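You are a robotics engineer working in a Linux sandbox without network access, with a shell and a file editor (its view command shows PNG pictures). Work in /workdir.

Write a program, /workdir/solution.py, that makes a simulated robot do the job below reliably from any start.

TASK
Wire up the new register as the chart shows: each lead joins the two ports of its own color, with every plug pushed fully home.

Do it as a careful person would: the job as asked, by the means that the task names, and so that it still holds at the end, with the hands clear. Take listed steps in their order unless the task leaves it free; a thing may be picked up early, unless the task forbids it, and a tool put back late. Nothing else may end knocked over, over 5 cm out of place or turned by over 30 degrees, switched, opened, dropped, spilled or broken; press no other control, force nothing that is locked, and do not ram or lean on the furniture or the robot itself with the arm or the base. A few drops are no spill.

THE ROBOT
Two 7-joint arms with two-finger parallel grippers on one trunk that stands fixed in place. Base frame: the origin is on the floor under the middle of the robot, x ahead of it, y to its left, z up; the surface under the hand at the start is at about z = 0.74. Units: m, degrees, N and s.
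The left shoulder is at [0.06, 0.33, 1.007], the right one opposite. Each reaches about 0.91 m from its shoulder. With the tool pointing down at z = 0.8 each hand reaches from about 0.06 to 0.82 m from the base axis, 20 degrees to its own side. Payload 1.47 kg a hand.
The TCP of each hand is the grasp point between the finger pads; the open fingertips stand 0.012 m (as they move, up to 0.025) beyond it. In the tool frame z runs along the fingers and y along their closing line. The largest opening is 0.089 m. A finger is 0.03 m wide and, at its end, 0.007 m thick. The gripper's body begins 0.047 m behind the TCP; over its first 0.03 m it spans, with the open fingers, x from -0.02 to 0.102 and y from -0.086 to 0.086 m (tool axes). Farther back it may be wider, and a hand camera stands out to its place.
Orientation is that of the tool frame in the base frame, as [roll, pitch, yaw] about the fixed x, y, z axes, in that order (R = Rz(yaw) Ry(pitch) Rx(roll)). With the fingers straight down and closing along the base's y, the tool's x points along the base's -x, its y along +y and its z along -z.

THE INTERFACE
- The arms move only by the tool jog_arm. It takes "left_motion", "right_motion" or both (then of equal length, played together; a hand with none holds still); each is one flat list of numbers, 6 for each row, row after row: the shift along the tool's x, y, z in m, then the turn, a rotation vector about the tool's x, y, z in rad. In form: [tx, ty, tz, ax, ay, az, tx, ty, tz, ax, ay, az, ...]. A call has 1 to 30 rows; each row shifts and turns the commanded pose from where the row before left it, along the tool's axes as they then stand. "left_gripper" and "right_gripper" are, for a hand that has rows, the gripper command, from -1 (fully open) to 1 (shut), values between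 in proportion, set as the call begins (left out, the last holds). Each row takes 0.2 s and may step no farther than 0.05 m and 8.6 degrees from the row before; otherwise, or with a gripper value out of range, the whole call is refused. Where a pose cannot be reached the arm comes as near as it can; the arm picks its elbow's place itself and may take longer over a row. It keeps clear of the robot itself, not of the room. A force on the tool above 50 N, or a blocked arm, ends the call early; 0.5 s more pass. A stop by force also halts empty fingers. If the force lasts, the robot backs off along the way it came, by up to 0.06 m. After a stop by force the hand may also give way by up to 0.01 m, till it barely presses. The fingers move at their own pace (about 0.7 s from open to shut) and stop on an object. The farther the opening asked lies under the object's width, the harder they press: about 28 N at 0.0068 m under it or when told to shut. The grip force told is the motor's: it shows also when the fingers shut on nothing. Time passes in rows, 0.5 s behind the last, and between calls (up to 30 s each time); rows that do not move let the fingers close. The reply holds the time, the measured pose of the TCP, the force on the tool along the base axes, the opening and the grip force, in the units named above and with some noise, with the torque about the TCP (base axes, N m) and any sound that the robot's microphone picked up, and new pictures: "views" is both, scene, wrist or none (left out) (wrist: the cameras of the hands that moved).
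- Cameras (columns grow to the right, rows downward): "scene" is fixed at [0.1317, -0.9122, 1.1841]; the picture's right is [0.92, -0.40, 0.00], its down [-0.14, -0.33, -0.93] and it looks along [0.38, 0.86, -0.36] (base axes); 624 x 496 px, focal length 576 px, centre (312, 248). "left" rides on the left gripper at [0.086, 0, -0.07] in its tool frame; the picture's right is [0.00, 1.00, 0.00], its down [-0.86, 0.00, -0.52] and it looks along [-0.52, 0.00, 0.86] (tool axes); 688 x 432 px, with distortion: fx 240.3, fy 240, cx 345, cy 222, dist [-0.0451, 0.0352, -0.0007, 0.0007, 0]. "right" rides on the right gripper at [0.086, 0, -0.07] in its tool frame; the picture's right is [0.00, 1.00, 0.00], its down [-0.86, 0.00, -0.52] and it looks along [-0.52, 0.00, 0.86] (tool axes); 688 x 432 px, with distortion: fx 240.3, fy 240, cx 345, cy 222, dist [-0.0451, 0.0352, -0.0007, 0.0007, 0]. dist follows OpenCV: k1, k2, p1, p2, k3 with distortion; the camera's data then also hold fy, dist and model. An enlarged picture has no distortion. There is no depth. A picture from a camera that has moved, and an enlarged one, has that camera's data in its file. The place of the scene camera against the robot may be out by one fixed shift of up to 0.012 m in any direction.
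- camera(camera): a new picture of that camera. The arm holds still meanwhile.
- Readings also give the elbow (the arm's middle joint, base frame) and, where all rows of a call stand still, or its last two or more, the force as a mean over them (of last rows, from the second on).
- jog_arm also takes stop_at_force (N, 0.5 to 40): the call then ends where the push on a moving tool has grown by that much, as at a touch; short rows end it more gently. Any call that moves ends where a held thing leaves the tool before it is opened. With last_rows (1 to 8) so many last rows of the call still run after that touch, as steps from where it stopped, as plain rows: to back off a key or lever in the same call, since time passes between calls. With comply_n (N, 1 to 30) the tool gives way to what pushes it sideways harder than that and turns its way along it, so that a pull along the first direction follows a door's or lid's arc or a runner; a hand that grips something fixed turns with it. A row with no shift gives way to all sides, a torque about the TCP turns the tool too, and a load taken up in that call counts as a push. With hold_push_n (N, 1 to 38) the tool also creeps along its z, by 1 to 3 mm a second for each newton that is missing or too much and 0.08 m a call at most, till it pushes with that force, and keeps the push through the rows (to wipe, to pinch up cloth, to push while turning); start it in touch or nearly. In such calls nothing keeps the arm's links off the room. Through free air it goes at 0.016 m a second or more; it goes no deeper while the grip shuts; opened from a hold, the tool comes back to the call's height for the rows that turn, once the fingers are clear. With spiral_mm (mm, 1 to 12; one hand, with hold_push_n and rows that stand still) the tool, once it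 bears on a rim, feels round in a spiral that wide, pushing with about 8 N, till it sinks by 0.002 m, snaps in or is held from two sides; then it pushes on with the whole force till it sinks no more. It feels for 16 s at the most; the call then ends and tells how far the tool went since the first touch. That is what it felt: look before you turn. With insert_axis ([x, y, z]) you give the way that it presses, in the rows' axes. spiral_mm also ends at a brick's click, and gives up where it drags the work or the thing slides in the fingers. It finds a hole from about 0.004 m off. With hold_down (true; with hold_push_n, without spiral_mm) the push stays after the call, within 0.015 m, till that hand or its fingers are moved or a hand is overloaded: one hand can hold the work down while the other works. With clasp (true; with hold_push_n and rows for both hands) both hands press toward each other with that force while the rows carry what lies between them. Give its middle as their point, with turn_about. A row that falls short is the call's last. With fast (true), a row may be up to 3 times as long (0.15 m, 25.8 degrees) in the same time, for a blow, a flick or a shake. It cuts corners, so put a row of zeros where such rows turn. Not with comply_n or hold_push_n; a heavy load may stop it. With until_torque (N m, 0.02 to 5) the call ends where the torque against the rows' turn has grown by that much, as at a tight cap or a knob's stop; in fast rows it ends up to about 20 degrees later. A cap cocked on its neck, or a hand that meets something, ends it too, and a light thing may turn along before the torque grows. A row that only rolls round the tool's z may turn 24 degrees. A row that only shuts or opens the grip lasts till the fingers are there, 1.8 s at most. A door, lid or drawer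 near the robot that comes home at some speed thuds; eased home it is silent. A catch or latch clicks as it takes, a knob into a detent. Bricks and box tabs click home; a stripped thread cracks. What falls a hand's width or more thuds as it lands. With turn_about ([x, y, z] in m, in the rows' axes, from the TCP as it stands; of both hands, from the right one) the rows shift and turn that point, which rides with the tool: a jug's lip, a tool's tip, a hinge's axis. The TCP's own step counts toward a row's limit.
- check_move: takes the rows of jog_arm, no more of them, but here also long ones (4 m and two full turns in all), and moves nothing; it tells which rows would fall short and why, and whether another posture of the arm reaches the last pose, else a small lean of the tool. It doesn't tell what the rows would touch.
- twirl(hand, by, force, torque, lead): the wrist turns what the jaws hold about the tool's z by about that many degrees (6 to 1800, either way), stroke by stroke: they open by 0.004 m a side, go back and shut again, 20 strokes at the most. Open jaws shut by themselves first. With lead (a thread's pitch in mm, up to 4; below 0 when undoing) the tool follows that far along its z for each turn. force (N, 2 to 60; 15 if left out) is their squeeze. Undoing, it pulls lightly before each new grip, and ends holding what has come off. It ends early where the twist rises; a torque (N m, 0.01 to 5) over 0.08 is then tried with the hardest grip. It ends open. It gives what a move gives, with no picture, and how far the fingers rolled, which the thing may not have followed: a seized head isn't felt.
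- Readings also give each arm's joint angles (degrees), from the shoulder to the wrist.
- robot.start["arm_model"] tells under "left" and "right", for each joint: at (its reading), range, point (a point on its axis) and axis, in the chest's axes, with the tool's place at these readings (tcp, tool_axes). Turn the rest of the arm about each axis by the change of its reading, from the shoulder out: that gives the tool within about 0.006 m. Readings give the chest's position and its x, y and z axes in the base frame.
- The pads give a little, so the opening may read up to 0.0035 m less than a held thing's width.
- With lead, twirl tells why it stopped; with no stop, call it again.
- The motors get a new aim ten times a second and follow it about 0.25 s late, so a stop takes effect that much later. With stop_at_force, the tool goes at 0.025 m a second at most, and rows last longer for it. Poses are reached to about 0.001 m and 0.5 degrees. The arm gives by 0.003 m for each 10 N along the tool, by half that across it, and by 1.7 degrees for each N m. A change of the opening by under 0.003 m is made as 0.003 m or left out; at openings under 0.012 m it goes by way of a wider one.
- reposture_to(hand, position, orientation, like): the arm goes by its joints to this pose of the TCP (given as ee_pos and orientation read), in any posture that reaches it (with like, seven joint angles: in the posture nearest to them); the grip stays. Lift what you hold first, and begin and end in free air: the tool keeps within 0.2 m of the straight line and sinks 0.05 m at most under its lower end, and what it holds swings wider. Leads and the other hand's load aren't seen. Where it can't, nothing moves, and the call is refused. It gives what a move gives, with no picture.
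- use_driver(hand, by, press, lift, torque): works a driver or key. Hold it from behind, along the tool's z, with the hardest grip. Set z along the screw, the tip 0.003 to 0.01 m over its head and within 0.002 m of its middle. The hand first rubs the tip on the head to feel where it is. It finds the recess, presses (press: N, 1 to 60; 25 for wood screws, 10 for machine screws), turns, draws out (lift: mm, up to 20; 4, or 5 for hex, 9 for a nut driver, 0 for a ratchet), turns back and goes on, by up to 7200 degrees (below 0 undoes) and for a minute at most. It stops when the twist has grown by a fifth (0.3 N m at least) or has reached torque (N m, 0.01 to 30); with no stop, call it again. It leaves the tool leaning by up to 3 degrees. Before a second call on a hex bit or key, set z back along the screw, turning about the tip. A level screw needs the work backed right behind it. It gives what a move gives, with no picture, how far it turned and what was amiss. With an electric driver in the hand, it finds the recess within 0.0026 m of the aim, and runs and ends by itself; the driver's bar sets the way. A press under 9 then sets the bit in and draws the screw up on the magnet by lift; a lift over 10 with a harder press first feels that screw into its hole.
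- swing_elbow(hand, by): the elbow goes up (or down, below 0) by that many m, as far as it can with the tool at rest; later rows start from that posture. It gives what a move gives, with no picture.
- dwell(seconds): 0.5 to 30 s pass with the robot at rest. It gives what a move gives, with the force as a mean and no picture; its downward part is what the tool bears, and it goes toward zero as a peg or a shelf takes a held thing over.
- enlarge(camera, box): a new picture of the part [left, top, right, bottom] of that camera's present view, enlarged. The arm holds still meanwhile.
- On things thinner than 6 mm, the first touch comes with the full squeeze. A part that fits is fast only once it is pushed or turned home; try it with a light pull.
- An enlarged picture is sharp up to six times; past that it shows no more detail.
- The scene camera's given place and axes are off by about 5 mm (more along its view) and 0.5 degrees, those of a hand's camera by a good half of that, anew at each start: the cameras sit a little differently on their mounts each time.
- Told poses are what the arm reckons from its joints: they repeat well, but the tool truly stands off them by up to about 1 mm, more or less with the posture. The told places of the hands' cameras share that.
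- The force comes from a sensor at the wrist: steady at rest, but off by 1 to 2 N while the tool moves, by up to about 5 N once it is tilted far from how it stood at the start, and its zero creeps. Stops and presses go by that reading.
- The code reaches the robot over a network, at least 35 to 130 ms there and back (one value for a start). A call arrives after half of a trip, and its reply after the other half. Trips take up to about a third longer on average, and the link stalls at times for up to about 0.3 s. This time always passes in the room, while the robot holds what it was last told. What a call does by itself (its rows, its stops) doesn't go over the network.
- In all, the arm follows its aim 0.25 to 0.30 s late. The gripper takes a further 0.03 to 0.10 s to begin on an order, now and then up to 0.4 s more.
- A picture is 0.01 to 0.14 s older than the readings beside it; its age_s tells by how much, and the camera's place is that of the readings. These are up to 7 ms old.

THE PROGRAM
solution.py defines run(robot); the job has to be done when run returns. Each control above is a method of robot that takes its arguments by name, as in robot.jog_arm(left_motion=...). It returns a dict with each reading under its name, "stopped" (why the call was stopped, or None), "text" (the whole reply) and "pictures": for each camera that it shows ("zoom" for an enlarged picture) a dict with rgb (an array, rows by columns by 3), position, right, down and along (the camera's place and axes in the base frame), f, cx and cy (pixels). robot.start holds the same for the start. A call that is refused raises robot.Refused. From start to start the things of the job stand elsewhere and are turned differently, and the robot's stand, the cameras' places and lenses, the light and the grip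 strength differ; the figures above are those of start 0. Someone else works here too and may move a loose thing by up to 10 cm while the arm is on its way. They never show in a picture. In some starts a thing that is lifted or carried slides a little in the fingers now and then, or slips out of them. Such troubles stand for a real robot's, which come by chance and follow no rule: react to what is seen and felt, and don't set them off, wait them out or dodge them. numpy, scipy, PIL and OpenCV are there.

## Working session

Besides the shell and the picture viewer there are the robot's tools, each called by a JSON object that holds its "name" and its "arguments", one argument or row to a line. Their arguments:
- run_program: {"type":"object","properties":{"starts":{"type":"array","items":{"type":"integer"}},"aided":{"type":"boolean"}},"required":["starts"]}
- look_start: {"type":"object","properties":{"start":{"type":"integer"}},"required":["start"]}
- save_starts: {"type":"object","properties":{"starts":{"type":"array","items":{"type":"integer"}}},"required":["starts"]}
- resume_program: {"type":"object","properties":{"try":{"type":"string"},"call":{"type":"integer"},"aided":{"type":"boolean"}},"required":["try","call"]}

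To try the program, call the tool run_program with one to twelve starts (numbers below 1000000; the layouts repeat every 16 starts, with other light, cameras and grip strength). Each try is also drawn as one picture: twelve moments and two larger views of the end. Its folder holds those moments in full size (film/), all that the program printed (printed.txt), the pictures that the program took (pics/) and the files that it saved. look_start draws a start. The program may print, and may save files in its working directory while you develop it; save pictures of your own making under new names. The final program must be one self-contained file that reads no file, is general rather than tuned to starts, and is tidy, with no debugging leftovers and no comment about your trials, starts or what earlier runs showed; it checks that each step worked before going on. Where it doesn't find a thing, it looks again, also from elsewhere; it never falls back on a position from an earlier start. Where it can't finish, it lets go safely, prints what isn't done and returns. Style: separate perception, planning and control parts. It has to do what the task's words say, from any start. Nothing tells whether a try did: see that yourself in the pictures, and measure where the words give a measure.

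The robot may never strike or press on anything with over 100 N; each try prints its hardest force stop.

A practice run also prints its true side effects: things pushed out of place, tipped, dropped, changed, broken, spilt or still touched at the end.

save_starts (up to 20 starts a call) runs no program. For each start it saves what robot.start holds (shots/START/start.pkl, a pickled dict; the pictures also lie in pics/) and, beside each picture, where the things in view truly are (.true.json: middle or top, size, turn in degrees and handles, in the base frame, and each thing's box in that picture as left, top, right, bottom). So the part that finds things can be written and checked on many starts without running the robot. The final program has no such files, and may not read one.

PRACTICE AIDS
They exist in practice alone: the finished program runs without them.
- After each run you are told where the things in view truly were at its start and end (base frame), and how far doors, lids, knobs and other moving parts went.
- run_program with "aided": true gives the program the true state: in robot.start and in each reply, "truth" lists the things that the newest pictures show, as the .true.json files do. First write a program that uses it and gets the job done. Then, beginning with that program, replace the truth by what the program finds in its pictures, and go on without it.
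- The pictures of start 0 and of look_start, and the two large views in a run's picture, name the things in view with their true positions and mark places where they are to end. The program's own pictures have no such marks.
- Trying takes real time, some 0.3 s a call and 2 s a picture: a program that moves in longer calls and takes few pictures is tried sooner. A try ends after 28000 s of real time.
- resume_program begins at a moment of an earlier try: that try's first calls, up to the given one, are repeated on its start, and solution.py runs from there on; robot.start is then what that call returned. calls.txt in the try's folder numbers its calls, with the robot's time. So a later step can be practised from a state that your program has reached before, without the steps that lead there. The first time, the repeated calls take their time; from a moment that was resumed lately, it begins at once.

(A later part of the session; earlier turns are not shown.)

```bash
cd /workdir && cat dev/lib.py; cat dev/rs.py
```

```text
import glob, pickle, json, time, sys, types
_src=''.join(open(f).read() for f in sorted(glob.glob('/workdir/src/*.py')))
open('/workdir/dev/main.py','w').write(_src)
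sys.path.insert(0,'/workdir/dev')
from main import *
import main
from PIL import Image
def toolpose(st,side): return Pose(np.array(st[side+'_ee_pos']),Rotation.from_euler('xyz',st[side+'_orientation'],degrees=True).as_matrix())
def loadpic(run,name):
    p=json.load(open(f'{run}/pics/{name}.json'))
    p={k:(np.array(v) if isinstance(v,list) else v) for k,v in p.items()}
    p['rgb']=np.array(Image.open(f'{run}/pics/{name}.png').convert('RGB'))
    return p
def mapimage(tables):
    ims=[]
    for t in tables:
        cells=grid(*[np.arange(n)*t.CELL for n in t.seen.shape])
        P=t.frame.apply(cells); ims.append((sample(t.view.rgb,t.view.project(P)),np.linalg.norm(P-t.view.origin,axis=2)+10*~t.view.shows(t.view.project(P)),t.masks['white']))
    k=np.argmin([i[1] for i in ims],0)
    im=np.choose(k[...,None],[i[0] for i in ims]); w=np.choose(k,[i[2] for i in ims])
    im=np.clip(im*130/np.median(im),0,255); im[w>0.5]=(255,255,255)
    return np.ascontiguousarray(im.astype('u1'))
def drawplugs(im,t,plugs):
    for p in plugs:
        c=lambda P:(t.frame.local(P)[...,1::-1]/t.CELL).round().astype(np.int32)
        w=p.section[0]/2
        cv2.polylines(im,[c(p.pose.apply([[-.016,-w,0],[.016,-w,0],[.028,0,0],[.016,w,0],[-.016,w,0]]))],True,(0,255,255) if p.on_side else (255,0,255),1)
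        if p.cable is not None:
            for q in c(p.cable): cv2.circle(im,tuple(q),1,(0,0,0),-1)
    return im
import re, os
def picnames(run):
    """my call number -> picture name"""
    ns=[int(m.group(1)) for m in re.finditer(r'#(\d+) (camera|enlarge)',open(f'/workdir/runs/{run}/log.txt').read())]
    fs=sorted((os.path.basename(f)[:-4] for f in glob.glob(f'/workdir/runs/{run}/pics/*.png') if not os.path.basename(f).startswith('000')),key=lambda n:int(n.split('_')[0]))
    return dict(zip(ns,fs))
def pic(run,n): return loadpic(f'/workdir/runs/{run}',picnames(run)[n])
def dump(run):
    D=pickle.load(open(f'/workdir/runs/{run}/dump.pkl','rb'))
    for k,n,d in D:
        if k=='survey': d['cal']={c:(np.r_[m,0][:4],g) for c,(m,g) in d['cal'].items()}
    return D
def sheet(ims,cols,size=None,out='/tmp/a.png'):
    ims=[cv2.resize(i,size,interpolation=cv2.INTER_AREA) if size else i for i in ims]
    while len(ims)%cols: ims.append(ims[0]*0)
    Image.fromarray(np.vstack([np.hstack(ims[cols*i:cols*i+cols]) for i in range(len(ims)//cols)])).save(out)
def label(im,t): cv2.putText(im,t,(4,18),0,0.6,(255,0,255),2); return im
def overviews(run,scale=0.6):
    D=dump(run); S=[d for k,n,d in D if k=='survey'][0]; row=Pose(*S['row']); ports=[Port(c,Pose(p,R)) for c,p,R in S['ports']]
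    ims=[]
    for k,n,d in D:
        if k=='loose_plugs':
            T=[TableMap(View(pic(run,n-1+i),*S['cal'][c]),row,ports) for i,c in enumerate(SIDES)]
            pl=[Plug(c,Pose(p,R),o,cable=cb) for c,p,R,o,cb in d['plugs']]
            im=np.ascontiguousarray(drawplugs(mapimage(T),T[0],pl)[::-1,::-1])
            ims.append(label(cv2.resize(im,None,fx=scale,fy=scale,interpolation=cv2.INTER_AREA),f'{run} #{n}'))
    return ims
def scene(run,n):
    D=dump(run); S=[d for k,m,d in D if k=='survey'][0]; row=Pose(*S['row']); ports=[Port(c,Pose(p,R)) for c,p,R in S['ports']]
    d=[d for k,m,d in D if k=='loose_plugs' and m==n][0]
    for p,f in zip(ports,d['filled']): p.filled=f
    return row,ports,map_table([View(pic(run,n-1+i),*S['cal'][c]) for i,c in enumerate(SIDES)],row,ports)
def rounds(run): return [m for k,m,d in dump(run) if k=='loose_plugs']
def pl(p): return f"{p.colour}{(p.pose.p[:2]*1000).round().astype(int).tolist()}h{p.pose.yaw:.0f}{'SIDE'*p.on_side}{'HIDDEN'*p.is_hidden}"
def jb(j): return 'None' if j is None else f"{j.side} {pl(j.plug)} {'CABLE' if j.grip.is_on_cable else 'body'}{(j.grip.spot.p[:2]*1000).round()} t{j.grip.tilt:.0f}{' rev'*j.grip.is_reversed} e{j.grip.entry*1000:.0f} c{j.grip.cost:.2f} -> {type(j).__name__} {(j.target.p[:2]*1000).round()}h{j.target.yaw:.0f} turns {j.reaching_turn:.0f} {j.carrying_turn:.0f} cost {j.cost:.2f}"
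import sys,re,glob
for r in [g for a in sys.argv[1:] for g in sorted(glob.glob('/workdir/runs/'+a+'*'))]:
    L=open(r+'/log.txt').read().split('choose_job:')[1:]
    out=[]
    for i,b in enumerate(L):
        h=b.split('\n')[0]
        m=re.match(r' (\w+) ([a-z]+)\[.*?(SIDE|HIDDEN)? (body|CABLE).*-> (\w+)',h)
        if not m: out.append('-'); continue
        n=len(re.findall('push_home:',b)); sb=re.search(r'do_job: SETBACK (.*)',b)
        k={'Drag':'d','Haul':'Hl','Insertion':'','Tow':'T','PlugMove':'m'}.get(m.group(5),m.group(5)[:2])+('r' if m.group(3)=='SIDE' else '')+('c' if m.group(4)=='CABLE' else 'E' if 'ENDS' in h else 'L' if 'LEAN' in h else '')
        s=sb.group(1) if sb else ''
        s='' if not s else '!'+next((v for kk,v in {'go in':'in','room':'room','side':'side','clean':'hold','held back':'back','slipped':'slip','came down':'down','longer':'gone','over it':'over','askew':'askew'}.items() if kk in s),s)
        e=re.search(r'take_hold: entry (-?\d+)',b) or re.search(r' e(-?\d+) c',h); k+=f'<{e.group(1)}>' if e and int(e.group(1)) else ''
        out.append((f'[{i}]' if i%5==0 and i else '')+m.group(2)[0].upper()+k+(str(n) if n>1 else '')+s)
    print(r.split('/')[-1][4:].replace('start',''),' '.join(out))
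```

```bash
cd /workdir && cat src/00_head.py src/10_camera.py src/20_ports.py
```

```text
"""Wires up the register: each lead is plugged into the two ports of its own colour.

The hand cameras are first calibrated on the robot's own fingertips and the row of ports is
surveyed. Then, plug by plug: look at the table, choose a plug, a port and a hand, pick the plug
up from above, line it up with the port in one enlarged picture and push it in till it snaps.
A plug that is covered, out of reach or badly turned is first moved to a better place, a lead that
lies far from its ports is towed out from under the others, and a plug that lies on its side is
passed to the other hand. Whatever goes wrong, the plug is laid down and the table is looked at anew.
Last, every plug is pressed home once more, since a tug on its lead may have drawn it out a little.

Frames: a plug's x runs toward its tip, from the middle of its body; a port's x runs into the
device, from the middle of the hole; z is up in both. Units are m, degrees and N.
"""

import functools
import heapq
import itertools
from collections import Counter
from dataclasses import dataclass, field, replace

import cv2
import numpy as np
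from scipy import ndimage
from scipy.spatial.transform import Rotation

# ----------------------------------------------------------------------------
# The things of the job and the hand
# ----------------------------------------------------------------------------


@dataclass(frozen=True)
class Shape:
    """A kind of plug: its body's section, its metal tip's length and the rim of its port."""
    width: float
    height: float
    tip: float
    rim: tuple
    is_round: bool = False


FLAT = Shape(0.018, 0.011, 0.009, (0.0146, 0.0071))
SQUARE = Shape(0.017, 0.014, 0.013, (0.0142, 0.0104))
BARREL = Shape(0.013, 0.013, 0.0095, (0.0066, 0.0066), is_round=True)
SHAPES = {"red": FLAT, "green": FLAT, "blue": FLAT, "orange": SQUARE, "yellow": SQUARE, "white": BARREL}
HUES = {"red": (-20, 12), "orange": (12, 35), "yellow": (35, 70), "green": (95, 175), "blue": (195, 255)}

HALF_BODY = 0.016           # half the length of a plug's body
BODY_ROUNDING = 0.002
COLLAR = 0.010              # the strain relief behind the body
CABLE = 0.004               # diameter
LEAD_LENGTH = 0.47
PATCH = (0.034, 0.026)      # the coloured field round a port

TABLE_Z = 0.74
PORT_Z = TABLE_Z + 0.0357
TABLE_DEPTH = 0.31          # from the devices' fronts to the table's edge
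TABLE_HALF_LENGTH = 0.65
DEVICE_STEPS = ((0.0, 0.106), (0.032, 0.17), (0.12, 0.35))  # how far back the devices get how high

SIDES = ("left", "right")
OUTWARD = {"left": 1, "right": -1}
FULL_OPENING = 0.089
FINGER_END = 0.025          # beyond the TCP, with the fingers nearly shut
FINGER_HALF_WIDTH = 0.015
FINGER_THICKNESS = 0.008
SHOULDERS = {side: np.array([0.06, 0.33 * OUTWARD[side], 1.007]) for side in SIDES}
CAMERA_PLACE = np.array([0.086, 0.0, -0.07])
X, Y, Z = np.eye(3)

# ----------------------------------------------------------------------------
# Geometry
# ----------------------------------------------------------------------------


def other_side(side):
    return SIDES[1 - SIDES.index(side)]


def unit(vector):
    return np.asarray(vector, float) / np.linalg.norm(vector)


def turn(axis, degrees):
    return Rotation.from_euler(axis, degrees, degrees=True).as_matrix()


def wrap(degrees):
    return (degrees + 180) % 360 - 180


def azimuth(vector):
    return np.degrees(np.arctan2(vector[..., 1], vector[..., 0]))


def ramp(values, low, high):
    return np.clip((values - low) / (high - low), 0, 1)


def grid(xs, ys, z=0.0):
    """The points of a grid, shaped (len(xs), len(ys), 3)."""
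    x, y = np.meshgrid(xs, ys, indexing="ij")
    return np.stack([x, y, np.full(x.shape, float(z))], -1)


@dataclass
class Pose:
    p: np.ndarray
    R: np.ndarray = field(default_factory=lambda: np.eye(3))

    def apply(self, points):
        return np.asarray(points, float) @ self.R.T + self.p

    def local(self, points):
        return (np.asarray(points, float) - self.p) @ self.R

    def __matmul__(self, other):
        return Pose(self.apply(other.p), self.R @ other.R)

    def inverse(self):
        return Pose(-self.p @ self.R, self.R.T)

    def moved(self, shift):
        return Pose(self.p + shift, self.R)

    def ahead(self, distance):
        return self.moved(distance * self.R[:, 0])

    def at_height(self, z):
        return self.moved((z - self.p[2]) * Z)

    def turn_to(self, other):
        """The rotation vector, in this pose's axes, that leads to the other's orientation."""
        return Rotation.from_matrix(self.R.T @ other.R).as_rotvec()

    def gap_to(self, other):
        """Distance and angle to another pose."""
        return np.linalg.norm(other.p - self.p), np.degrees(np.linalg.norm(self.turn_to(other)))

    def turned(self, degrees, pivot=None):
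        """This pose, turned about the vertical through itself or through a pivot."""
        R = turn("z", degrees)
        return Pose(self.p if pivot is None else pivot + R @ (self.p - pivot), R @ self.R)

    def rolled(self, degrees):
        return Pose(self.p, self.R @ turn("x", degrees))

    def toward(self, other, share):
        """The pose this share of the way to another."""
        part_turn = Rotation.from_rotvec(share * self.turn_to(other)).as_matrix()
        return Pose(self.p + share * (other.p - self.p), self.R @ part_turn)

    @property
    def yaw(self):
        return azimuth(self.R[:, 0])

    @property
    def pitch(self):
        return -np.degrees(np.arcsin(self.R[2, 0]))


def subdivide(path, step, angle):
    """The path with poses put in between, none farther from the last than this step and angle."""
    poses = [path[0]]
    for start, end in zip(path, path[1:]):
        distance, degrees = start.gap_to(end)
        count = int(max(1, np.ceil(distance / step), np.ceil(degrees / angle)))
        poses += [start.toward(end, number / count) for number in range(1, count + 1)]
    return poses


@dataclass(eq=False)
class Port:
    colour: str
    pose: Pose
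    filled: bool = False
    resistance: float = 30.0    # the push that it takes to slide its plug in
    is_pressed: bool = False    # its plug was pressed to the very bottom after the last tug on any lead

    @property
    def seat(self):
        """The pose of a plug that is fully home."""
        return self.pose.ahead(-HALF_BODY)


@dataclass(eq=False)
class Plug:
    """A plug that lies on the table. `cable` follows its cable from the collar on, as far as it shows.

    Of a hidden plug only the cable shows, and its pose is a guess.
    """
    colour: str
    pose: Pose
    on_side: bool = False
    table: "TableMap" = None
    cable: np.ndarray = None
    is_hidden: bool = False
    pitch: float = None         # how far its nose dips, if that is settled

    @property
    def section(self):
        """Width and height as it lies."""
        shape = SHAPES[self.colour]
        return (shape.height, shape.width) if self.on_side else (shape.width, shape.height)


class Setback(Exception):
    """A step did not work; the plug is laid down and the table is looked at anew."""


class LiesOtherwise(Setback):
    """The fingers feel that a plug lies on its side where it was taken to lie flat, or the other way round."""
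# ----------------------------------------------------------------------------
# Perception: cameras and outline fitting
# ----------------------------------------------------------------------------

def balanced(rgb, gains):
    """A picture without its colour cast. An overexposed channel is taken to be as bright as the brightest one."""
    raw = np.asarray(rgb, np.float32)
    rgb = raw * np.float32(gains)
    return (rgb + ramp(raw, 245, 253) * (rgb.max(2, keepdims=True) - rgb)).astype(np.float32)


class View:
    """A picture with its camera model.

    `mount` corrects the camera's place (along its own axes) and its roll, `gains` its colour cast.
    """

    def __init__(self, picture, mount=np.zeros(4), gains=np.ones(3)):
        self.rgb = balanced(picture["rgb"], gains)
        self.axes = turn("z", mount[3]) @ np.array([picture["right"], picture["down"], picture["along"]], float)
        self.origin = np.asarray(picture["position"], float) + mount[:3] @ self.axes
        self.focal = np.array([picture["f"], picture.get("fy", picture["f"])])
        self.centre = np.array([picture["cx"], picture["cy"]])
        self.dist = np.asarray(picture.get("dist", np.zeros(5)), float)

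    def depth(self, points):
        return (points - self.origin) @ self.axes[2]

    def project(self, points):
        local = (points - self.origin) @ self.axes.T
        depth = np.maximum(local[..., 2], 1e-3)
        x, y = np.clip(local[..., 0] / depth, -3, 3), np.clip(local[..., 1] / depth, -3, 3)
        k1, k2, p1, p2, k3 = self.dist
        r2 = x * x + y * y
        radial = 1 + r2 * (k1 + r2 * (k2 + r2 * k3))
        u = x * radial + 2 * p1 * x * y + p2 * (r2 + 2 * x * x)
        v = y * radial + p1 * (r2 + 2 * y * y) + 2 * p2 * x * y
        return np.stack([u, v], -1) * self.focal + self.centre

    def on_plane(self, pixels, point, normal):
        """Where the rays through these pixels meet a plane."""
        matrix = np.array([[self.focal[0], 0, self.centre[0]], [0, self.focal[1], self.centre[1]], [0, 0, 1]])
        flat = cv2.undistortPoints(np.asarray(pixels, float).reshape(-1, 1, 2), matrix, self.dist).reshape(-1, 2)
        rays = np.c_[flat, np.ones(len(flat))] @ self.axes
        return self.origin + rays * ((point - self.origin) @ normal / (rays @ normal))[:, None]

    def shows(self, pixels, margin=1):
        rows, columns = self.rgb.shape[:2]
        return np.all((pixels >= margin) & (pixels <= np.array([columns, rows]) - 1 - margin), axis=-1)


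def sample(image, pixels):
    """Bilinear values of an image at pixels of shape (a, b, 2)."""
    pixels = pixels.astype(np.float32)
    return cv2.remap(image, pixels[..., 0], pixels[..., 1], cv2.INTER_LINEAR, borderMode=cv2.BORDER_REPLICATE)


class Outline:
    """Points on the edges of a thing, in its own frame, each with a direction and a point on its bright side."""

    def __init__(self, edges, radius=0.0, spacing=0.001):
        points, tangents, insides, numbers = [], [], [], []
        for number, (start, end, inside) in enumerate(edges):
            start, end = np.asarray(start, float), np.asarray(end, float)
            count = max(3, int(np.linalg.norm(end - start) / spacing))
            for share in (np.arange(count) + 0.5) / count:
                points.append(start + share * (end - start))
                tangents.append(unit(end - start))
                insides.append(inside)
                numbers.append(number)
        self.points, self.tangents = np.array(points), np.array(tangents)
        self.insides, self.numbers, self.radius = np.array(insides, float), np.array(numbers), radius

    def part(self, keep):
        """Drops all but these points."""
        self.points, self.tangents, self.insides = self.points[keep], self.tangents[keep], self.insides[keep]
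        self.numbers = np.unique(self.numbers[keep], return_inverse=True)[1]
        return self

    def pixels(self, view, pose):
        """The outline's pixels and outward normals when the thing has this pose."""
        points = pose.apply(self.points)
        pixels = view.project(points)
        along = view.project(points + 1e-4 * self.tangents @ pose.R.T) - pixels
        normals = along[:, ::-1] * [1, -1] / (np.linalg.norm(along, axis=1, keepdims=True) + 1e-12)
        normals *= np.sign(((pixels - view.project(pose.apply(self.insides))) * normals).sum(1))[:, None]
        if self.radius:
            rays = points - view.origin
            outward = np.cross(rays, self.tangents @ pose.R.T)
            outward /= np.linalg.norm(outward, axis=1, keepdims=True)
            step = view.project(points + self.radius * outward) - pixels
            pixels = pixels + normals * np.abs((step * normals).sum(1))[:, None]
        return pixels, normals


def edge_offsets(shade, pixels, normals, reach):
    """How far along each normal the shade drops most, and how steeply."""
    steps = np.arange(-reach - 2, reach + 2.01, 0.5)
    profiles = sample(shade, pixels[:, None] + steps[None, :, None] * normals[:, None])
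    drop = -ndimage.gaussian_filter1d(profiles, 1.6, order=1, axis=1, mode="nearest")
    best = np.argmax((drop * np.exp(-0.5 * (steps / (1.5 * reach)) ** 2))[:, 4:-4], axis=1) + 4
    rows = np.arange(len(best))
    before, peak, after = drop[rows, best - 1], drop[rows, best], drop[rows, best + 1]
    bend = np.minimum(before - 2 * peak + after, -1e-9)
    return steps[best] + 0.5 * np.clip(0.5 * (before - after) / bend, -1, 1), np.maximum(peak, 0)


def fit_outline(view, shade, outline, place, spread, reaches, start=None):
    """Fits the pose place(values) so that the outline lies on the shade's edges.

    `spread` says how far each value is expected from zero. Returns the values and, for each
    edge, the share of its points that ended on an edge of the picture.
    """
    spread = np.asarray(spread, float)
    values = np.zeros(len(spread)) if start is None else np.asarray(start, float)
    for reach in reaches:
        pixels, normals = outline.pixels(view, place(values))
        offsets, strength = edge_offsets(shade, pixels, normals, reach)
        targets = pixels + offsets[:, None] * normals
        weight = np.minimum(strength / (np.percentile(strength, 60) + 1e-9), 1) * view.shows(targets, 2)
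        scale = max(0.6, 0.25 * reach)

        def misses(trial):
            return ((outline.pixels(view, place(trial))[0] - targets) * normals).sum(1)

        for _ in range(6):
            miss = misses(values)
            slope = np.stack([(misses(values + 0.01 * step) - miss) * 100 for step in np.diag(spread)], 1)
            trust = weight / (1 + (miss / scale) ** 2) / scale ** 2
            normal = slope.T @ (slope * trust[:, None]) + np.eye(len(spread))
            values = values - spread * np.linalg.solve(normal, slope.T @ (trust * miss) + values / spread)
    found = (np.abs(misses(values)) < 1.5) & (weight > 0.25)
    return values, np.bincount(outline.numbers, found) / np.bincount(outline.numbers)


def best_placement(view, shade, outline, place, trials, gap):
    """Of the trial values, those for which the shade is brightest inside the outline against outside."""
    def contrast(values):
        pixels, normals = outline.pixels(view, place(values))
        pairs = sample(shade, np.stack([pixels - gap * normals, pixels + gap * normals], 1))
        return np.sum(pairs[:, 0] - pairs[:, 1])

    return max(trials, key=contrast)


def finger_outline(opening):
    """The edges of the two fingertips, in the tool's frame, that the hand's camera sees against the table."""
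    edges = []
    for sign in (1, -1):
        def at(x, out, z):
            return x, sign * (opening / 2 + out), z

        inside = at(0.012, 0.003, 0.006)
        edges += [(at(0.014, 0.003, 0.011), at(0.014, 0.0065, 0.011), inside),
                  (at(0.014, 0.0081, 0.010), at(0.014, 0.0081, 0.006), inside),
                  (at(0.011, 0.0, 0.0105), at(-0.010, 0.0, 0.0105), inside)]
    return Outline(edges, spacing=0.0005)


def camera_mount(picture, tool, opening):
    """How the camera sits off its told place and roll, as its open fingers show, and how well that fits (0 to 1)."""
    view, outline = View(picture), finger_outline(opening)
    camera, brightness = Pose(view.origin, view.axes.T), view.rgb.max(2)
    shade = -np.minimum(brightness, 0.8 * np.median(brightness[:len(brightness) // 3]))

    def place(mount):
        return camera @ Pose(-np.asarray(mount[:3]), turn("z", mount[3])) @ camera.inverse() @ tool

    steps = np.arange(-0.009, 0.0091, 0.0015)
    start = best_placement(view, shade, outline, place, itertools.product(steps, steps, steps[::2], [0.0]), 5)
    mount, found = fit_outline(view, shade, outline, place, (0.004, 0.004, 0.004, 0.4), (10, 8, 5, 3, 2), start)
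    return mount, found.mean()


def colour_gains(picture):
    """Gains that make the table grey, from a picture whose upper half shows mostly table."""
    rgb = np.asarray(picture["rgb"], float)
    table = np.median(rgb[:len(rgb) // 3].reshape(-1, 3), axis=0)
    return table.mean() / table


# ----------------------------------------------------------------------------
# Perception: colours and ports
# ----------------------------------------------------------------------------

def colour_masks(rgb, grey):
    """For each lead's colour, how surely each pixel has it (0 to 1). `grey` is the table's brightness."""
    hue, saturation, value = cv2.split(cv2.cvtColor(rgb, cv2.COLOR_RGB2HSV))
    vivid = ramp(saturation, 0.2, 0.4) * ramp(value / grey, 0.25, 0.45)
    masks = {colour: vivid * ((hue - low) % 360 < high - low) for colour, (low, high) in HUES.items()}
    masks["white"] = ramp(rgb.min(2) / grey, 1.1, 1.28) * (1 - ramp(saturation, 0.15, 0.25))
    return {colour: mask.astype(np.float32) for colour, mask in masks.items()}


def colour_shade(view, colour):
    """A picture that is bright where the colour is, and changes evenly across its blurred edges."""
    if colour == "white":
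        return view.rgb.min(2)
    pure = cv2.cvtColor(np.float32([[[np.mean(HUES[colour]) % 360, 1, 1]]]), cv2.COLOR_HSV2RGB)[0, 0]
    return view.rgb @ np.float32(unit(pure - pure.mean()))


def port_outline(shape, visible_width=None):
    """A port's edges: those of its patch and of its rim, or as much as shows through a gap this wide."""
    half_y, half_z = np.array(PATCH) / 2
    span = half_y - 0.004 if visible_width is None else visible_width / 2
    edges = [((0, -span, z), (0, span, z), (0, 0, 0)) for z in (-half_z, half_z)]
    if visible_width is None:
        edges += [((0, y, 0.004 - half_z), (0, y, half_z - 0.004), (0, 0, 0)) for y in (-half_y, half_y)]
    if shape.is_round:
        angles = np.linspace(0, 2 * np.pi, 12, endpoint=False)
        corners = np.c_[np.zeros(12), np.cos(angles), np.sin(angles)]
    else:
        corners = np.array([(0, 1, 1), (0, -1, 1), (0, -1, -1), (0, 1, -1)])
    corners = corners * (0, shape.rim[0] / 2, shape.rim[1] / 2)
    for start, end in zip(corners, np.roll(corners, 1, axis=0)):
        edges.append((0.9 * start + 0.1 * end, 0.1 * start + 0.9 * end, start + end))
    return Outline(edges, spacing=0.0007)


def port_candidates(view):
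    """Coloured patches at the ports' height with a hole in them and a dark ground: (score, colour, place)."""
    step = 0.002
    xs, ys = np.arange(0.42, 0.82, step), np.arange(-0.8, 0.8, step)
    grey = np.median(view.rgb[:len(view.rgb) // 4])
    masks = colour_masks(view.rgb, grey)
    masks["white"] = ramp(view.rgb.min(2) / grey, 0.45, 0.85).astype(np.float32)
    masks["light"] = ramp(view.rgb.max(2) / grey, 0.45, 0.85).astype(np.float32)
    levels = {dz: view.project(grid(xs, ys, PORT_Z + dz)) for dz in (-0.024, -0.017, -0.009, 0.0, 0.009)}

    def band(name, dz, dy, width):
        values = sample(masks[name], levels[dz]) * view.shows(levels[dz])
        return ndimage.shift(ndimage.uniform_filter1d(values, round(width / step), axis=1), (0, dy / step), order=0)

    ground = (band("light", -0.024, 0, 0.03) + band("light", -0.017, 0, 0.03)) / 2
    found = []
    for colour in SHAPES:
        ring = np.min([band(colour, -0.009, 0, 0.026), band(colour, 0.009, 0, 0.026),
                       band(colour, 0.0, 0.012, 0.006), band(colour, 0.0, -0.012, 0.006)], axis=0)
        beside = (band(colour, 0.0, 0.022, 0.006) + band(colour, 0.0, -0.022, 0.006)) / 2
        score = ring - ground - 0.5 * beside - 0.4 * band(colour, 0.0, 0, 0.006)
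        peaks = (score == ndimage.maximum_filter(score, 15)) & (score > 0.25)
        found += [(score[i, j], colour, np.array([xs[i], ys[j], PORT_Z])) for i, j in zip(*np.nonzero(peaks))]
    return found


def find_ports(views):
    """The ports that these views show, at most two of a colour, and the frame of their row; or None."""
    sightings = []
    for view in views:
        for score, colour, place in port_candidates(view):
            shift, found = fit_outline(view, colour_shade(view, colour), port_outline(SHAPES[colour]),
                                       lambda values: Pose(place + values), (0.006, 0.006, 0.0003), (3, 2, 2))
            if found[:4].mean() > 0.6:
                sightings.append((score * view.focal[0] / view.depth(place), colour, place + shift, view))
    places = np.array([sighting[2] for sighting in sightings]).reshape(-1, 3)
    lines = [np.polyfit([a[1], b[1]], [a[0], b[0]], 1) for a, b in itertools.combinations(places, 2)
             if abs(a[1] - b[1]) > max(0.15, 3 * abs(a[0] - b[0]))]
    if not lines:
        return None
    in_row = max((np.abs(np.polyval(line, places[:, 1]) - places[:, 0]) < 0.009 for line in lines), key=np.sum)
    line = np.polyfit(places[in_row, 1], places[in_row, 0], 1)
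    middle = (places[in_row, 1].min() + places[in_row, 1].max()) / 2
    row = Pose(np.array([np.polyval(line, middle), middle, TABLE_Z]), turn("z", -np.degrees(np.arctan(line[0]))))
    ports = []
    for _, colour, place, view in sorted(itertools.compress(sightings, in_row), key=lambda sighting: -sighting[0]):
        pose = Pose(view.on_plane(view.project(place), row.p, row.R[:, 0])[0], row.R).at_height(PORT_Z)
        is_new = all(port.pose.gap_to(pose)[0] > 0.025 for port in ports)
        if is_new and sum(port.colour == colour for port in ports) < 2:
            ports.append(Port(colour, pose))
    return ports, row


def measure_port(view, port, gap):
    """The port's pose as seen through the gap between the fingers, or None."""
    shape, shade = SHAPES[port.colour], colour_shade(view, port.colour)
    outline = port_outline(shape, visible_width=gap - 0.004)

    def place(values):
        depth, across, growth = values
        return port.pose @ Pose(np.array([depth, across, 0]), (1 + growth) * np.eye(3))

    steps = np.arange(-0.007, 0.0071, 0.0007)
    start = best_placement(view, shade, outline, place, itertools.product(steps, 1.5 * steps, [0.0]), 2.5)
    values, found = fit_outline(view, shade, outline, place, (0.004, 0.004, 0.01), (4, 3, 2), start)
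    return place(values * (1, 1, 0)) if found[2:].mean() > 0.45 and found[:2].max() > 0.5 else None
```

```bash
cd /workdir && cat src/30_plugs.py
```

```text
# ----------------------------------------------------------------------------
# Perception: plugs and cables
# ----------------------------------------------------------------------------

def body_corners(section, inset=0.0):
    halves = np.array([HALF_BODY, section[0] / 2, section[1] / 2]) - inset
    return np.array(list(itertools.product((-1, 1), repeat=3))) * halves


def body_outline(view, pose, section):
    """The silhouette of a plug's rounded body from this view, but for where its collar hides it."""
    corners = body_corners(section, BODY_ROUNDING)
    hull = corners[cv2.convexHull(view.project(pose.apply(corners)).astype(np.float32), returnPoints=False).ravel()]
    sides = list(zip(hull, np.roll(hull, -1, axis=0)))
    outline = Outline([(start, end, (0, 0, 0)) for start, end in sides], BODY_ROUNDING, spacing=0.0007)
    behind = np.linspace(-HALF_BODY, -HALF_BODY - 2 * COLLAR, 30)[:, None] * X
    collar = view.project(pose.apply(behind))
    distance = np.linalg.norm(outline.pixels(view, pose)[0][:, None] - collar, axis=2).min(1)
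    return outline.part(distance > 0.0043 * view.focal[0] / view.depth(pose.p))


class TableMap:
    """One view laid out on the table, a millimetre a cell, with the places of each colour."""

    CELL = 0.001
    LEVEL = 0.005
    OVERHANG = 0.045

    def __init__(self, view, row, ports):
        self.view = view
        depth, half_length = TABLE_DEPTH + self.OVERHANG, TABLE_HALF_LENGTH - 0.005
        self.frame = row @ Pose(np.array([-depth, -half_length, self.LEVEL]))
        cells = grid(np.arange(0, depth, self.CELL), np.arange(0, 2 * half_length, self.CELL))
        pixels = view.project(self.frame.apply(cells))
        rgb = sample(view.rgb, pixels)
        brightness = rgb.mean(2)
        self.seen = view.shows(pixels)
        self.grey = np.median(brightness[self.seen]) if self.seen.any() else 1.0
        self.seen &= rgb.max(2) > 0.45 * self.grey
        plain = self.seen & (np.ptp(rgb, axis=2) < 0.2 * brightness)
        filled = np.where(plain, np.maximum(brightness, 0.85 * self.grey), self.grey)
        grey = cv2.medianBlur(np.clip(filled, 1, 255).astype(np.uint8), 61).astype(np.float32)
        self.masks = {colour: mask * self.seen for colour, mask in colour_masks(rgb, grey).items()}
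        self.masks["white"][:round(self.OVERHANG / self.CELL) + 2] = 0  # the floor
        self.masks["white"][-14:] = 0  # the devices' shiny feet
        self.range = np.linalg.norm(self.frame.apply(cells) - view.origin, axis=2) + ~self.seen
        self.row, self.seated = row, [port for port in ports if port.filled]
        self.loose = np.ones(self.seen.shape, bool)
        for port in self.seated:
            self.loose &= ~self.body_mask(port.seat, (FLAT.width, SQUARE.height), 0.005)

    def clutter(self):
        return np.max(list(self.masks.values()), axis=0)

    def bodies(self):
        """The places of all that is much thicker than a cable."""
        return cv2.morphologyEx(self.clutter, cv2.MORPH_OPEN, cv2.getStructuringElement(cv2.MORPH_ELLIPSE, (11, 11)))

    def others(self):
        """For each colour, the places of all the others."""
        return {colour: np.max([self.masks[name] for name in SHAPES if name != colour], axis=0) for colour in SHAPES}

    def cells(self, points):
        """The map's (column, row) where the view shows these points."""
        rays = points - self.view.origin
        reach = (self.frame.p[2] - self.view.origin[2]) / rays[..., 2:]
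        return self.frame.local(self.view.origin + reach * rays)[..., 1::-1] / self.CELL

    def body_mask(self, pose, section, margin):
        """The cells that a plug's body, grown by a margin, covers in the view."""
        corners = self.cells(pose.apply(body_corners(section, -margin))).round().astype(np.int32)
        return cv2.fillConvexPoly(np.zeros(self.seen.shape, np.uint8), cv2.convexHull(corners), 1) > 0

    def at(self, layer, points):
        cells = self.cells(points)
        return ndimage.map_coordinates(layer, [cells[..., 1], cells[..., 0]], order=0)

    def share(self, layer, points):
        return np.mean(self.at(layer, points) > 0.5)

    def is_at_seated_plug(self, points):
        places = [port.pose.local(points).T for port in self.seated]
        return any(np.any((x > -2 * HALF_BODY - COLLAR) & (np.abs(y) < 0.011)) for x, y, _ in places)

    def overhung(self, points, colour):
        """The share of these points that other leads pass over, on their way down from their ports."""
        depth = -self.row.local(points)[..., :1]
        raised = points * (1, 1, 0) + (PORT_Z - (PORT_Z - TABLE_Z) * ramp(depth, 0.04, 0.14)) * Z
        layers = [self.at(self.masks[port.colour], raised) for port in self.seated if port.colour != colour]
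        return np.mean((np.max(layers, axis=0) > 0.5) & (depth[..., 0] < 0.125)) if layers else 0.0

    def place_of(self, cell):
        return self.frame.apply(np.r_[cell, 0] * self.CELL)


def map_table(views, row, ports):
    """The maps of two views, each filled in where the other one sees much better."""
    tables = [TableMap(view, row, ports) for view in views]
    for table, other in zip(tables, tables[::-1]):
        for colour, mask in table.masks.items():
            np.copyto(mask, other.masks[colour], where=other.range < table.range - 0.12)
    return tables


def nearest_table(tables, point):
    return min(tables, key=lambda table: np.linalg.norm(table.view.origin - point))


def plug_template(width, heading):
    """Weights for a plug's own colour, 2 mm a cell: for it on the body and the tail, against it all round."""
    cells = Pose(np.zeros(3), turn("z", heading)).local(grid(*[(np.arange(86) - 42.5) * TableMap.CELL] * 2))
    along, across = cells[..., 0], np.abs(cells[..., 1])
    body = (np.abs(along) < HALF_BODY - 0.001) & (across < width / 2 - 0.001)
    tail = (along < -HALF_BODY - 0.003) & (along > -0.040) & (across < 0.0022)
    nose = (along > HALF_BODY + 0.006) & (along < 0.040) & (across < 0.004)
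    flank = (np.abs(along) < HALF_BODY + 0.012) & (across > width / 2 + 0.002) & (across < width / 2 + 0.008)
    shoulder = (np.abs(np.abs(along) - HALF_BODY - 0.007) < 0.004) & (across > 0.005) & (across < width / 2 + 0.002)
    inside = body / body.sum() + 0.5 * tail / tail.sum()
    outside = 0.4 * nose / nose.sum() + 0.6 * flank / flank.sum() + 0.5 * shoulder / shoulder.sum()
    return 4 * halved(inside), 4 * halved(outside)


def halved(layer):
    return cv2.resize(layer.astype(np.float32), None, fx=0.5, fy=0.5, interpolation=cv2.INTER_AREA)


HEADINGS = np.arange(0, 360, 8)
TEMPLATES = {shape: [plug_template(shape.width, heading) for heading in HEADINGS] for shape in (FLAT, SQUARE, BARREL)}


def match_plug(table, colour, own, allowed, cell):
    """The score and the pose of the best fit of a plug near this cell of the map."""
    search, reach = 16, 16 + 43
    window = tuple(slice(index, index + 2 * reach) for index in cell)
    own, allowed = (halved(np.pad(layer, reach)[window]) for layer in (own, allowed))
    scores = np.array([cv2.matchTemplate(allowed, inside, cv2.TM_CCORR) - cv2.matchTemplate(own, outside, cv2.TM_CCORR)
                       for inside, outside in TEMPLATES[SHAPES[colour]]])
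    k, *shift = np.unravel_index(np.argmax(scores), scores.shape)
    middle = table.place_of(cell + 2 * np.array(shift) - search - 0.5)
    return scores.max(), Pose(middle, table.frame.turned(HEADINGS[k]).R)


def plug_candidates(table, colour):
    """Scores and rough poses of what looks like a loose plug of this colour, even if a cable crosses it."""
    own = table.masks[colour] * table.loose
    allowed = np.maximum(own, 0.6 * table.others[colour])
    thick = cv2.GaussianBlur(own, (0, 0), 4.0)
    peaks = np.argwhere((thick == cv2.dilate(thick, np.ones((21, 21)))) & (thick > 0.62) & table.seen)
    peaks = sorted(peaks, key=lambda cell: -thick[tuple(cell)])
    spots = [cell for k, cell in enumerate(peaks) if all(np.linalg.norm(cell - other) > 8 for other in peaks[:k])]
    return [match_plug(table, colour, own, allowed, cell) for cell in spots[:10]]


def refine_plug(table, colour, rough):
    """Fits the body's silhouette, lying flat and lying on its side. Returns the better plug, or None."""
    view, shade = table.view, colour_shade(table.view, colour)
    scale = view.focal[0] / view.depth(rough.p)
    fits = []
    for on_side in (False,) if SHAPES[colour].is_round else (False, True):
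        section = Plug(colour, rough, on_side).section
        rest = rough.at_height(TABLE_Z + section[1] / 2)
        rest = Pose(view.on_plane(view.project(rough.p), rest.p, Z)[0], rough.R)

        def place(values):
            return rest @ Pose(np.r_[values[:2], 0], turn("z", values[2]))

        outline = body_outline(view, rest, section)
        reaches = np.maximum(np.array([0.004, 0.002, 0.001]) * scale, 2)
        values, _ = fit_outline(view, shade, outline, place, (0.004, 0.004, 8), reaches)
        offsets, _ = edge_offsets(shade, *outline.pixels(view, place(values)), reaches[1])
        misfit = np.mean(np.minimum(np.abs(offsets) / scale, 0.002)) + 0.0002 * on_side
        fits.append((misfit, Plug(colour, place(values), on_side, table)))
    misfit, plug = min(fits, key=lambda fit: fit[0])
    return plug if misfit < 0.0014 and plug.pose.gap_to(rough)[0] < 0.015 else None


def find_plugs(tables, colour, wanted):
    """At most so many loose plugs of one colour: the surest ones, each from the nearest view."""
    sightings = [(score - np.linalg.norm(pose.p - table.view.origin), pose, table)
                 for table in tables for score, pose in plug_candidates(table, colour) if score > 1.02]
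    plugs = []
    for _, pose, table in sorted(sightings, key=lambda sighting: -sighting[0]):
        if len(plugs) < wanted and all(lie_apart(pose, table, plug) for plug in plugs):
            plug = refine_plug(table, colour, pose)
            if plug:
                plug.cable = trace_cable(table, colour, plug.pose.ahead(-HALF_BODY - COLLAR))
                plugs.append(plug)
    return plugs


def lie_apart(pose, table, plug):
    """Whether a sighting is another plug than this one. Two views put the same plug a little apart."""
    along, across, _ = np.abs(plug.pose.local(pose.p))
    return along > 0.024 or across > (0.011 if table is plug.table else 0.016)


CABLE_STEP = 0.006


def trace_cable(table, colour, start):
    """Follows a cable backward from a pose on it, also under other cables. Points are CABLE_STEP apart."""
    allowed = np.maximum(table.masks[colour], 0.4 * table.others[colour])
    points, heading = [start.at_height(TABLE_Z + CABLE / 2).p], start.yaw + 180
    bends, last_seen = np.arange(-40, 41, 4), 1
    while len(points) < min(LEAD_LENGTH / CABLE_STEP, last_seen + 8):
        angles = np.radians(heading + bends)
        ways = np.c_[np.cos(angles), np.sin(angles), np.zeros(len(angles))]
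        probes = points[-1] + ways[:, None] * np.linspace(0.003, 0.014, 8)[:, None]
        scores = table.at(allowed, probes).mean(1)
        best = np.argmax(ndimage.gaussian_filter1d(scores, 1.2) - 0.15 * (bends / 40) ** 2)
        if scores[best] < 0.25:
            break
        heading += bends[best]
        points.append(points[-1] + CABLE_STEP * ways[best])
        if table.at(table.masks[colour], points[-1][None])[0] > 0.3:
            last_seen = len(points)
    return centred(table, colour, np.array(points[:last_seen]))


def centred(table, colour, cable):
    """The traced points, each moved across to the cable's middle."""
    if len(cable) < 3:
        return cable
    normals = np.cross(Z, np.gradient(cable, axis=0))
    normals /= np.linalg.norm(normals, axis=1, keepdims=True)
    offsets = np.linspace(-0.006, 0.006, 13)
    weights = table.at(table.masks[colour], cable[:, None] + normals[:, None] * offsets[:, None])
    return cable + normals * (weights @ offsets / (weights.sum(1) + 0.5))[:, None]


def sag(cable, index, span):
    """From a point of a cable to the middle of the chord that reaches so many points to either side."""
    return (cable[index - span] + cable[index + span]) / 2 - cable[index]


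def bend_index(cable):
    """Where a traced cable bends most about its middle; if no bend shows, where its middle would be."""
    sags = {index: np.linalg.norm(sag(cable, index, 5)) for index in range(26, min(len(cable) - 5, 52))}
    return max((index for index in sags if sags[index] > 0.009), key=sags.get, default=40)


def bend_of(plug):
    """The bend of a plug's lead, or the nearest point to it that shows."""
    return plug.cable[min(bend_index(plug.cable), len(plug.cable) - 1)]


def covered_length(plug):
    """How much of a plug's cable lies under other leads."""
    steps = np.arange(0, len(plug.cable) - 1, 0.125)
    points = np.stack([np.interp(steps, np.arange(len(plug.cable)), column) for column in plug.cable.T], 1)
    table = plug.table
    is_covered = table.at(table.others[plug.colour], points) > table.at(table.masks[plug.colour], points) + 0.3
    return is_covered.sum() * CABLE_STEP / 8


@functools.lru_cache(2)
def surroundings(plug):
    """Maps of the other leads, and of all leads but for the plug itself. Its shiny tip does not count as white."""
    table = plug.table
    body, tip = (table.body_mask(plug.pose.ahead(shift), plug.section, 0.002) for shift in (0, SHAPES[plug.colour].tip))
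    foreign = np.where(tip & (table.masks["white"] > 0.3), 0, table.others[plug.colour])
    return foreign, np.where(body | tip, foreign, table.clutter)


def rests_on_cable(plug):
    """Whether another lead shows on both sides of a plug or its collar, but not on top."""
    along = np.arange(-HALF_BODY - COLLAR - 0.002, HALF_BODY, 0.001)
    beside = plug.section[0] / 2 + np.array([0.003, 0.004, 0.005])
    left, top, right = (plug.table.at(surroundings(plug)[0], plug.pose.apply(grid(along, across))).mean(1).max()
                        for across in (beside, (-0.001, 0, 0.001), -beside))
    return min(left, right) > 0.5 > top


def cable_pose(cable, index):
    """The pose on a traced cable at one of its points, heading for its first."""
    return Pose(cable[index], turn("z", azimuth(cable[max(index - 2, 0)] - cable[index + 2])))


def cable_through(table, colour, place):
    """The pose on a straight piece of cable that runs through this place, or None."""
    piece = grid(np.linspace(-0.015, 0.015, 16), (-0.0012, 0, 0.0012))
    poses = [Pose(place, turn("z", degrees)) for degrees in range(0, 180, 4)]
    scores = table.at(table.masks[colour], np.array([pose.apply(piece) for pose in poses])).mean((1, 2))
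    return poses[np.argmax(scores)] if scores.max() > 0.6 else None


def piece_shift(table, colour, piece):
    """The least shift, if possible across it, that puts these points of a cable onto it in this map; or None."""
    shifts = grid(*[np.arange(-0.03, 0.0301, 0.001)] * 2).reshape(-1, 3)
    matches = table.at(cv2.GaussianBlur(table.masks[colour], (0, 0), 1.5), shifts[:, None] + piece).mean(1)
    best = np.argmax(matches - 6 * np.linalg.norm(shifts, axis=1) - 15 * np.abs(shifts @ unit(piece[-1] - piece[0])))
    return shifts[best] if matches[best] > 0.4 else None


def hidden_plugs(tables, colour, known):
    """Plugs at those ends of the longest piece of a lead's cable that lie at none of the known points."""
    traces = [(np.zeros((0, 3)), None)]
    for table in tables:
        cells = np.argwhere(ndimage.binary_erosion(table.masks[colour] * table.loose > 0.6))
        for cell in cells[::len(cells) // 5 + 1]:
            seed = cable_through(table, colour, table.place_of(cell))
            if seed:
                halves = trace_cable(table, colour, seed), trace_cable(table, colour, seed.turned(180))
                traces.append((np.vstack([halves[0][::-1], halves[1][1:]]), table))
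    cable, table = max(traces, key=lambda trace: len(trace[0]))
    ends = [Plug(colour, cable_pose(way, 4).ahead(0.026), False, table, way[4:], True)
            for way in (cable, cable[::-1]) if len(cable) > 15]
    gaps = [min((np.linalg.norm((end.pose.p - point)[:2]) for point in known), default=1) for end in ends]
    return [ends[k] for k in np.argsort(gaps)[::-1] if gaps[k] > 0.04]


def loose_plugs(tables, ports):
    """The plugs that are still to be plugged in."""
    plugs = []
    for colour in SHAPES:
        own = [port for port in ports if port.colour == colour]
        wanted = sum(not port.filled for port in own)
        found = find_plugs(tables, colour, wanted) if wanted else []
        if wanted and not found:
            found = hidden_plugs(tables, colour, [port.seat.p for port in own if port.filled])[:wanted]
        plugs += found
    return plugs


def holds_plug(tables, port):
    """Whether the nearest view shows a plug of the port's colour in it."""
    table = nearest_table(tables, port.pose.p)
    back = grid(np.linspace(-0.013, -0.003, 6), np.linspace(-0.003, 0.003, 4), SHAPES[port.colour].height / 2)
    rgb = sample(table.view.rgb, table.view.project(port.seat.apply(back)))
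    return colour_masks(rgb, table.grey)[port.colour].mean() > 0.3


def displaced(shape, along, across, pitch, widening=0.0):
    """A plug's pose against the level one, if it has slid and lay on the table with one end raised."""
    underside = np.array([(0.001 - HALF_BODY, 0, -shape.height / 2), (HALF_BODY - 0.001, 0, -shape.height / 2),
                          (HALF_BODY + shape.tip, 0, 0.0012 - shape.rim[1] / 2)])
    R = turn("y", pitch)
    return Pose(np.array([along, across, -(underside @ R[2]).min() - shape.height / 2]), R * (1, 1 + widening, 1))


def slide_and_pitch(view, colour, expected, pitches):
    """Roughly how far a held plug has slid and how far its nose dips, from the corners of its body."""
    shape, shade = SHAPES[colour], colour_shade(view, colour)
    x, y, z = body_corners((shape.width, shape.height), BODY_ROUNDING)[-1]
    spans = [(1, 0.003, y), (-1, 0.0044, 0.0052)] if colour == "white" else [(1, 0.0069, 0.0076), (-1, 0.005, y)]
    corners = Outline([((end * x, side * inner, end * z), (end * x, side * outer, end * z), (0, 0, 0))
                       for end, inner, outer in spans for side in (1, -1)], BODY_ROUNDING)
    if colour != "white":
        top = expected.apply(grid(np.linspace(-0.01, 0, 5), np.linspace(-y, y, 5), shape.height / 2))
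        shade = ramp(shade / np.percentile(sample(shade, view.project(top)), 75), 0.25, 0.7).astype(np.float32)
        masks = colour_masks(view.rgb, np.percentile(view.rgb, 90))
        shade[ndimage.maximum_filter(sum(masks[other] for other in HUES if other != colour), 3) > 0.9] = np.nan

    def contrast(trial):
        pixels, normals = corners.pixels(view, expected @ displaced(shape, trial[0], 0, trial[1]))
        pairs = sample(shade, pixels[:, None] + np.array([-5, -2, 2, 5])[:, None] * normals[:, None])
        return np.nansum(pairs @ (1, 1, -1, -1)) * (0.85 if trial[1] else 1) * (1 - 10 * abs(trial[0]))

    return max(itertools.product(np.arange(-0.017, 0.0101, 0.0005), pitches), key=contrast)


def measure_held_plug(view, colour, expected, known_pitch):
    """The pose of the plug between the fingers, or None."""
    shape, pitches = SHAPES[colour], (0, *range(8, 28, 2)) if colour == "white" else range(-6, 28, 2)
    along, pitch = slide_and_pitch(view, colour, expected, pitches if known_pitch is None else [known_pitch])

    def place(values):
        return expected @ displaced(shape, *values + (along, 0, pitch, 0))

    outline = body_outline(view, place(np.zeros(4)), (shape.width, shape.height))
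    spread = (0.002, 0.0005, 3 if pitch and known_pitch is None else 0.3, 0.05)
    values, found = fit_outline(view, colour_shade(view, colour), outline, place, spread, (4, 3, 2))
    return place(values * (1, 1, 1, 0)) if found.mean() > 0.4 else None
```

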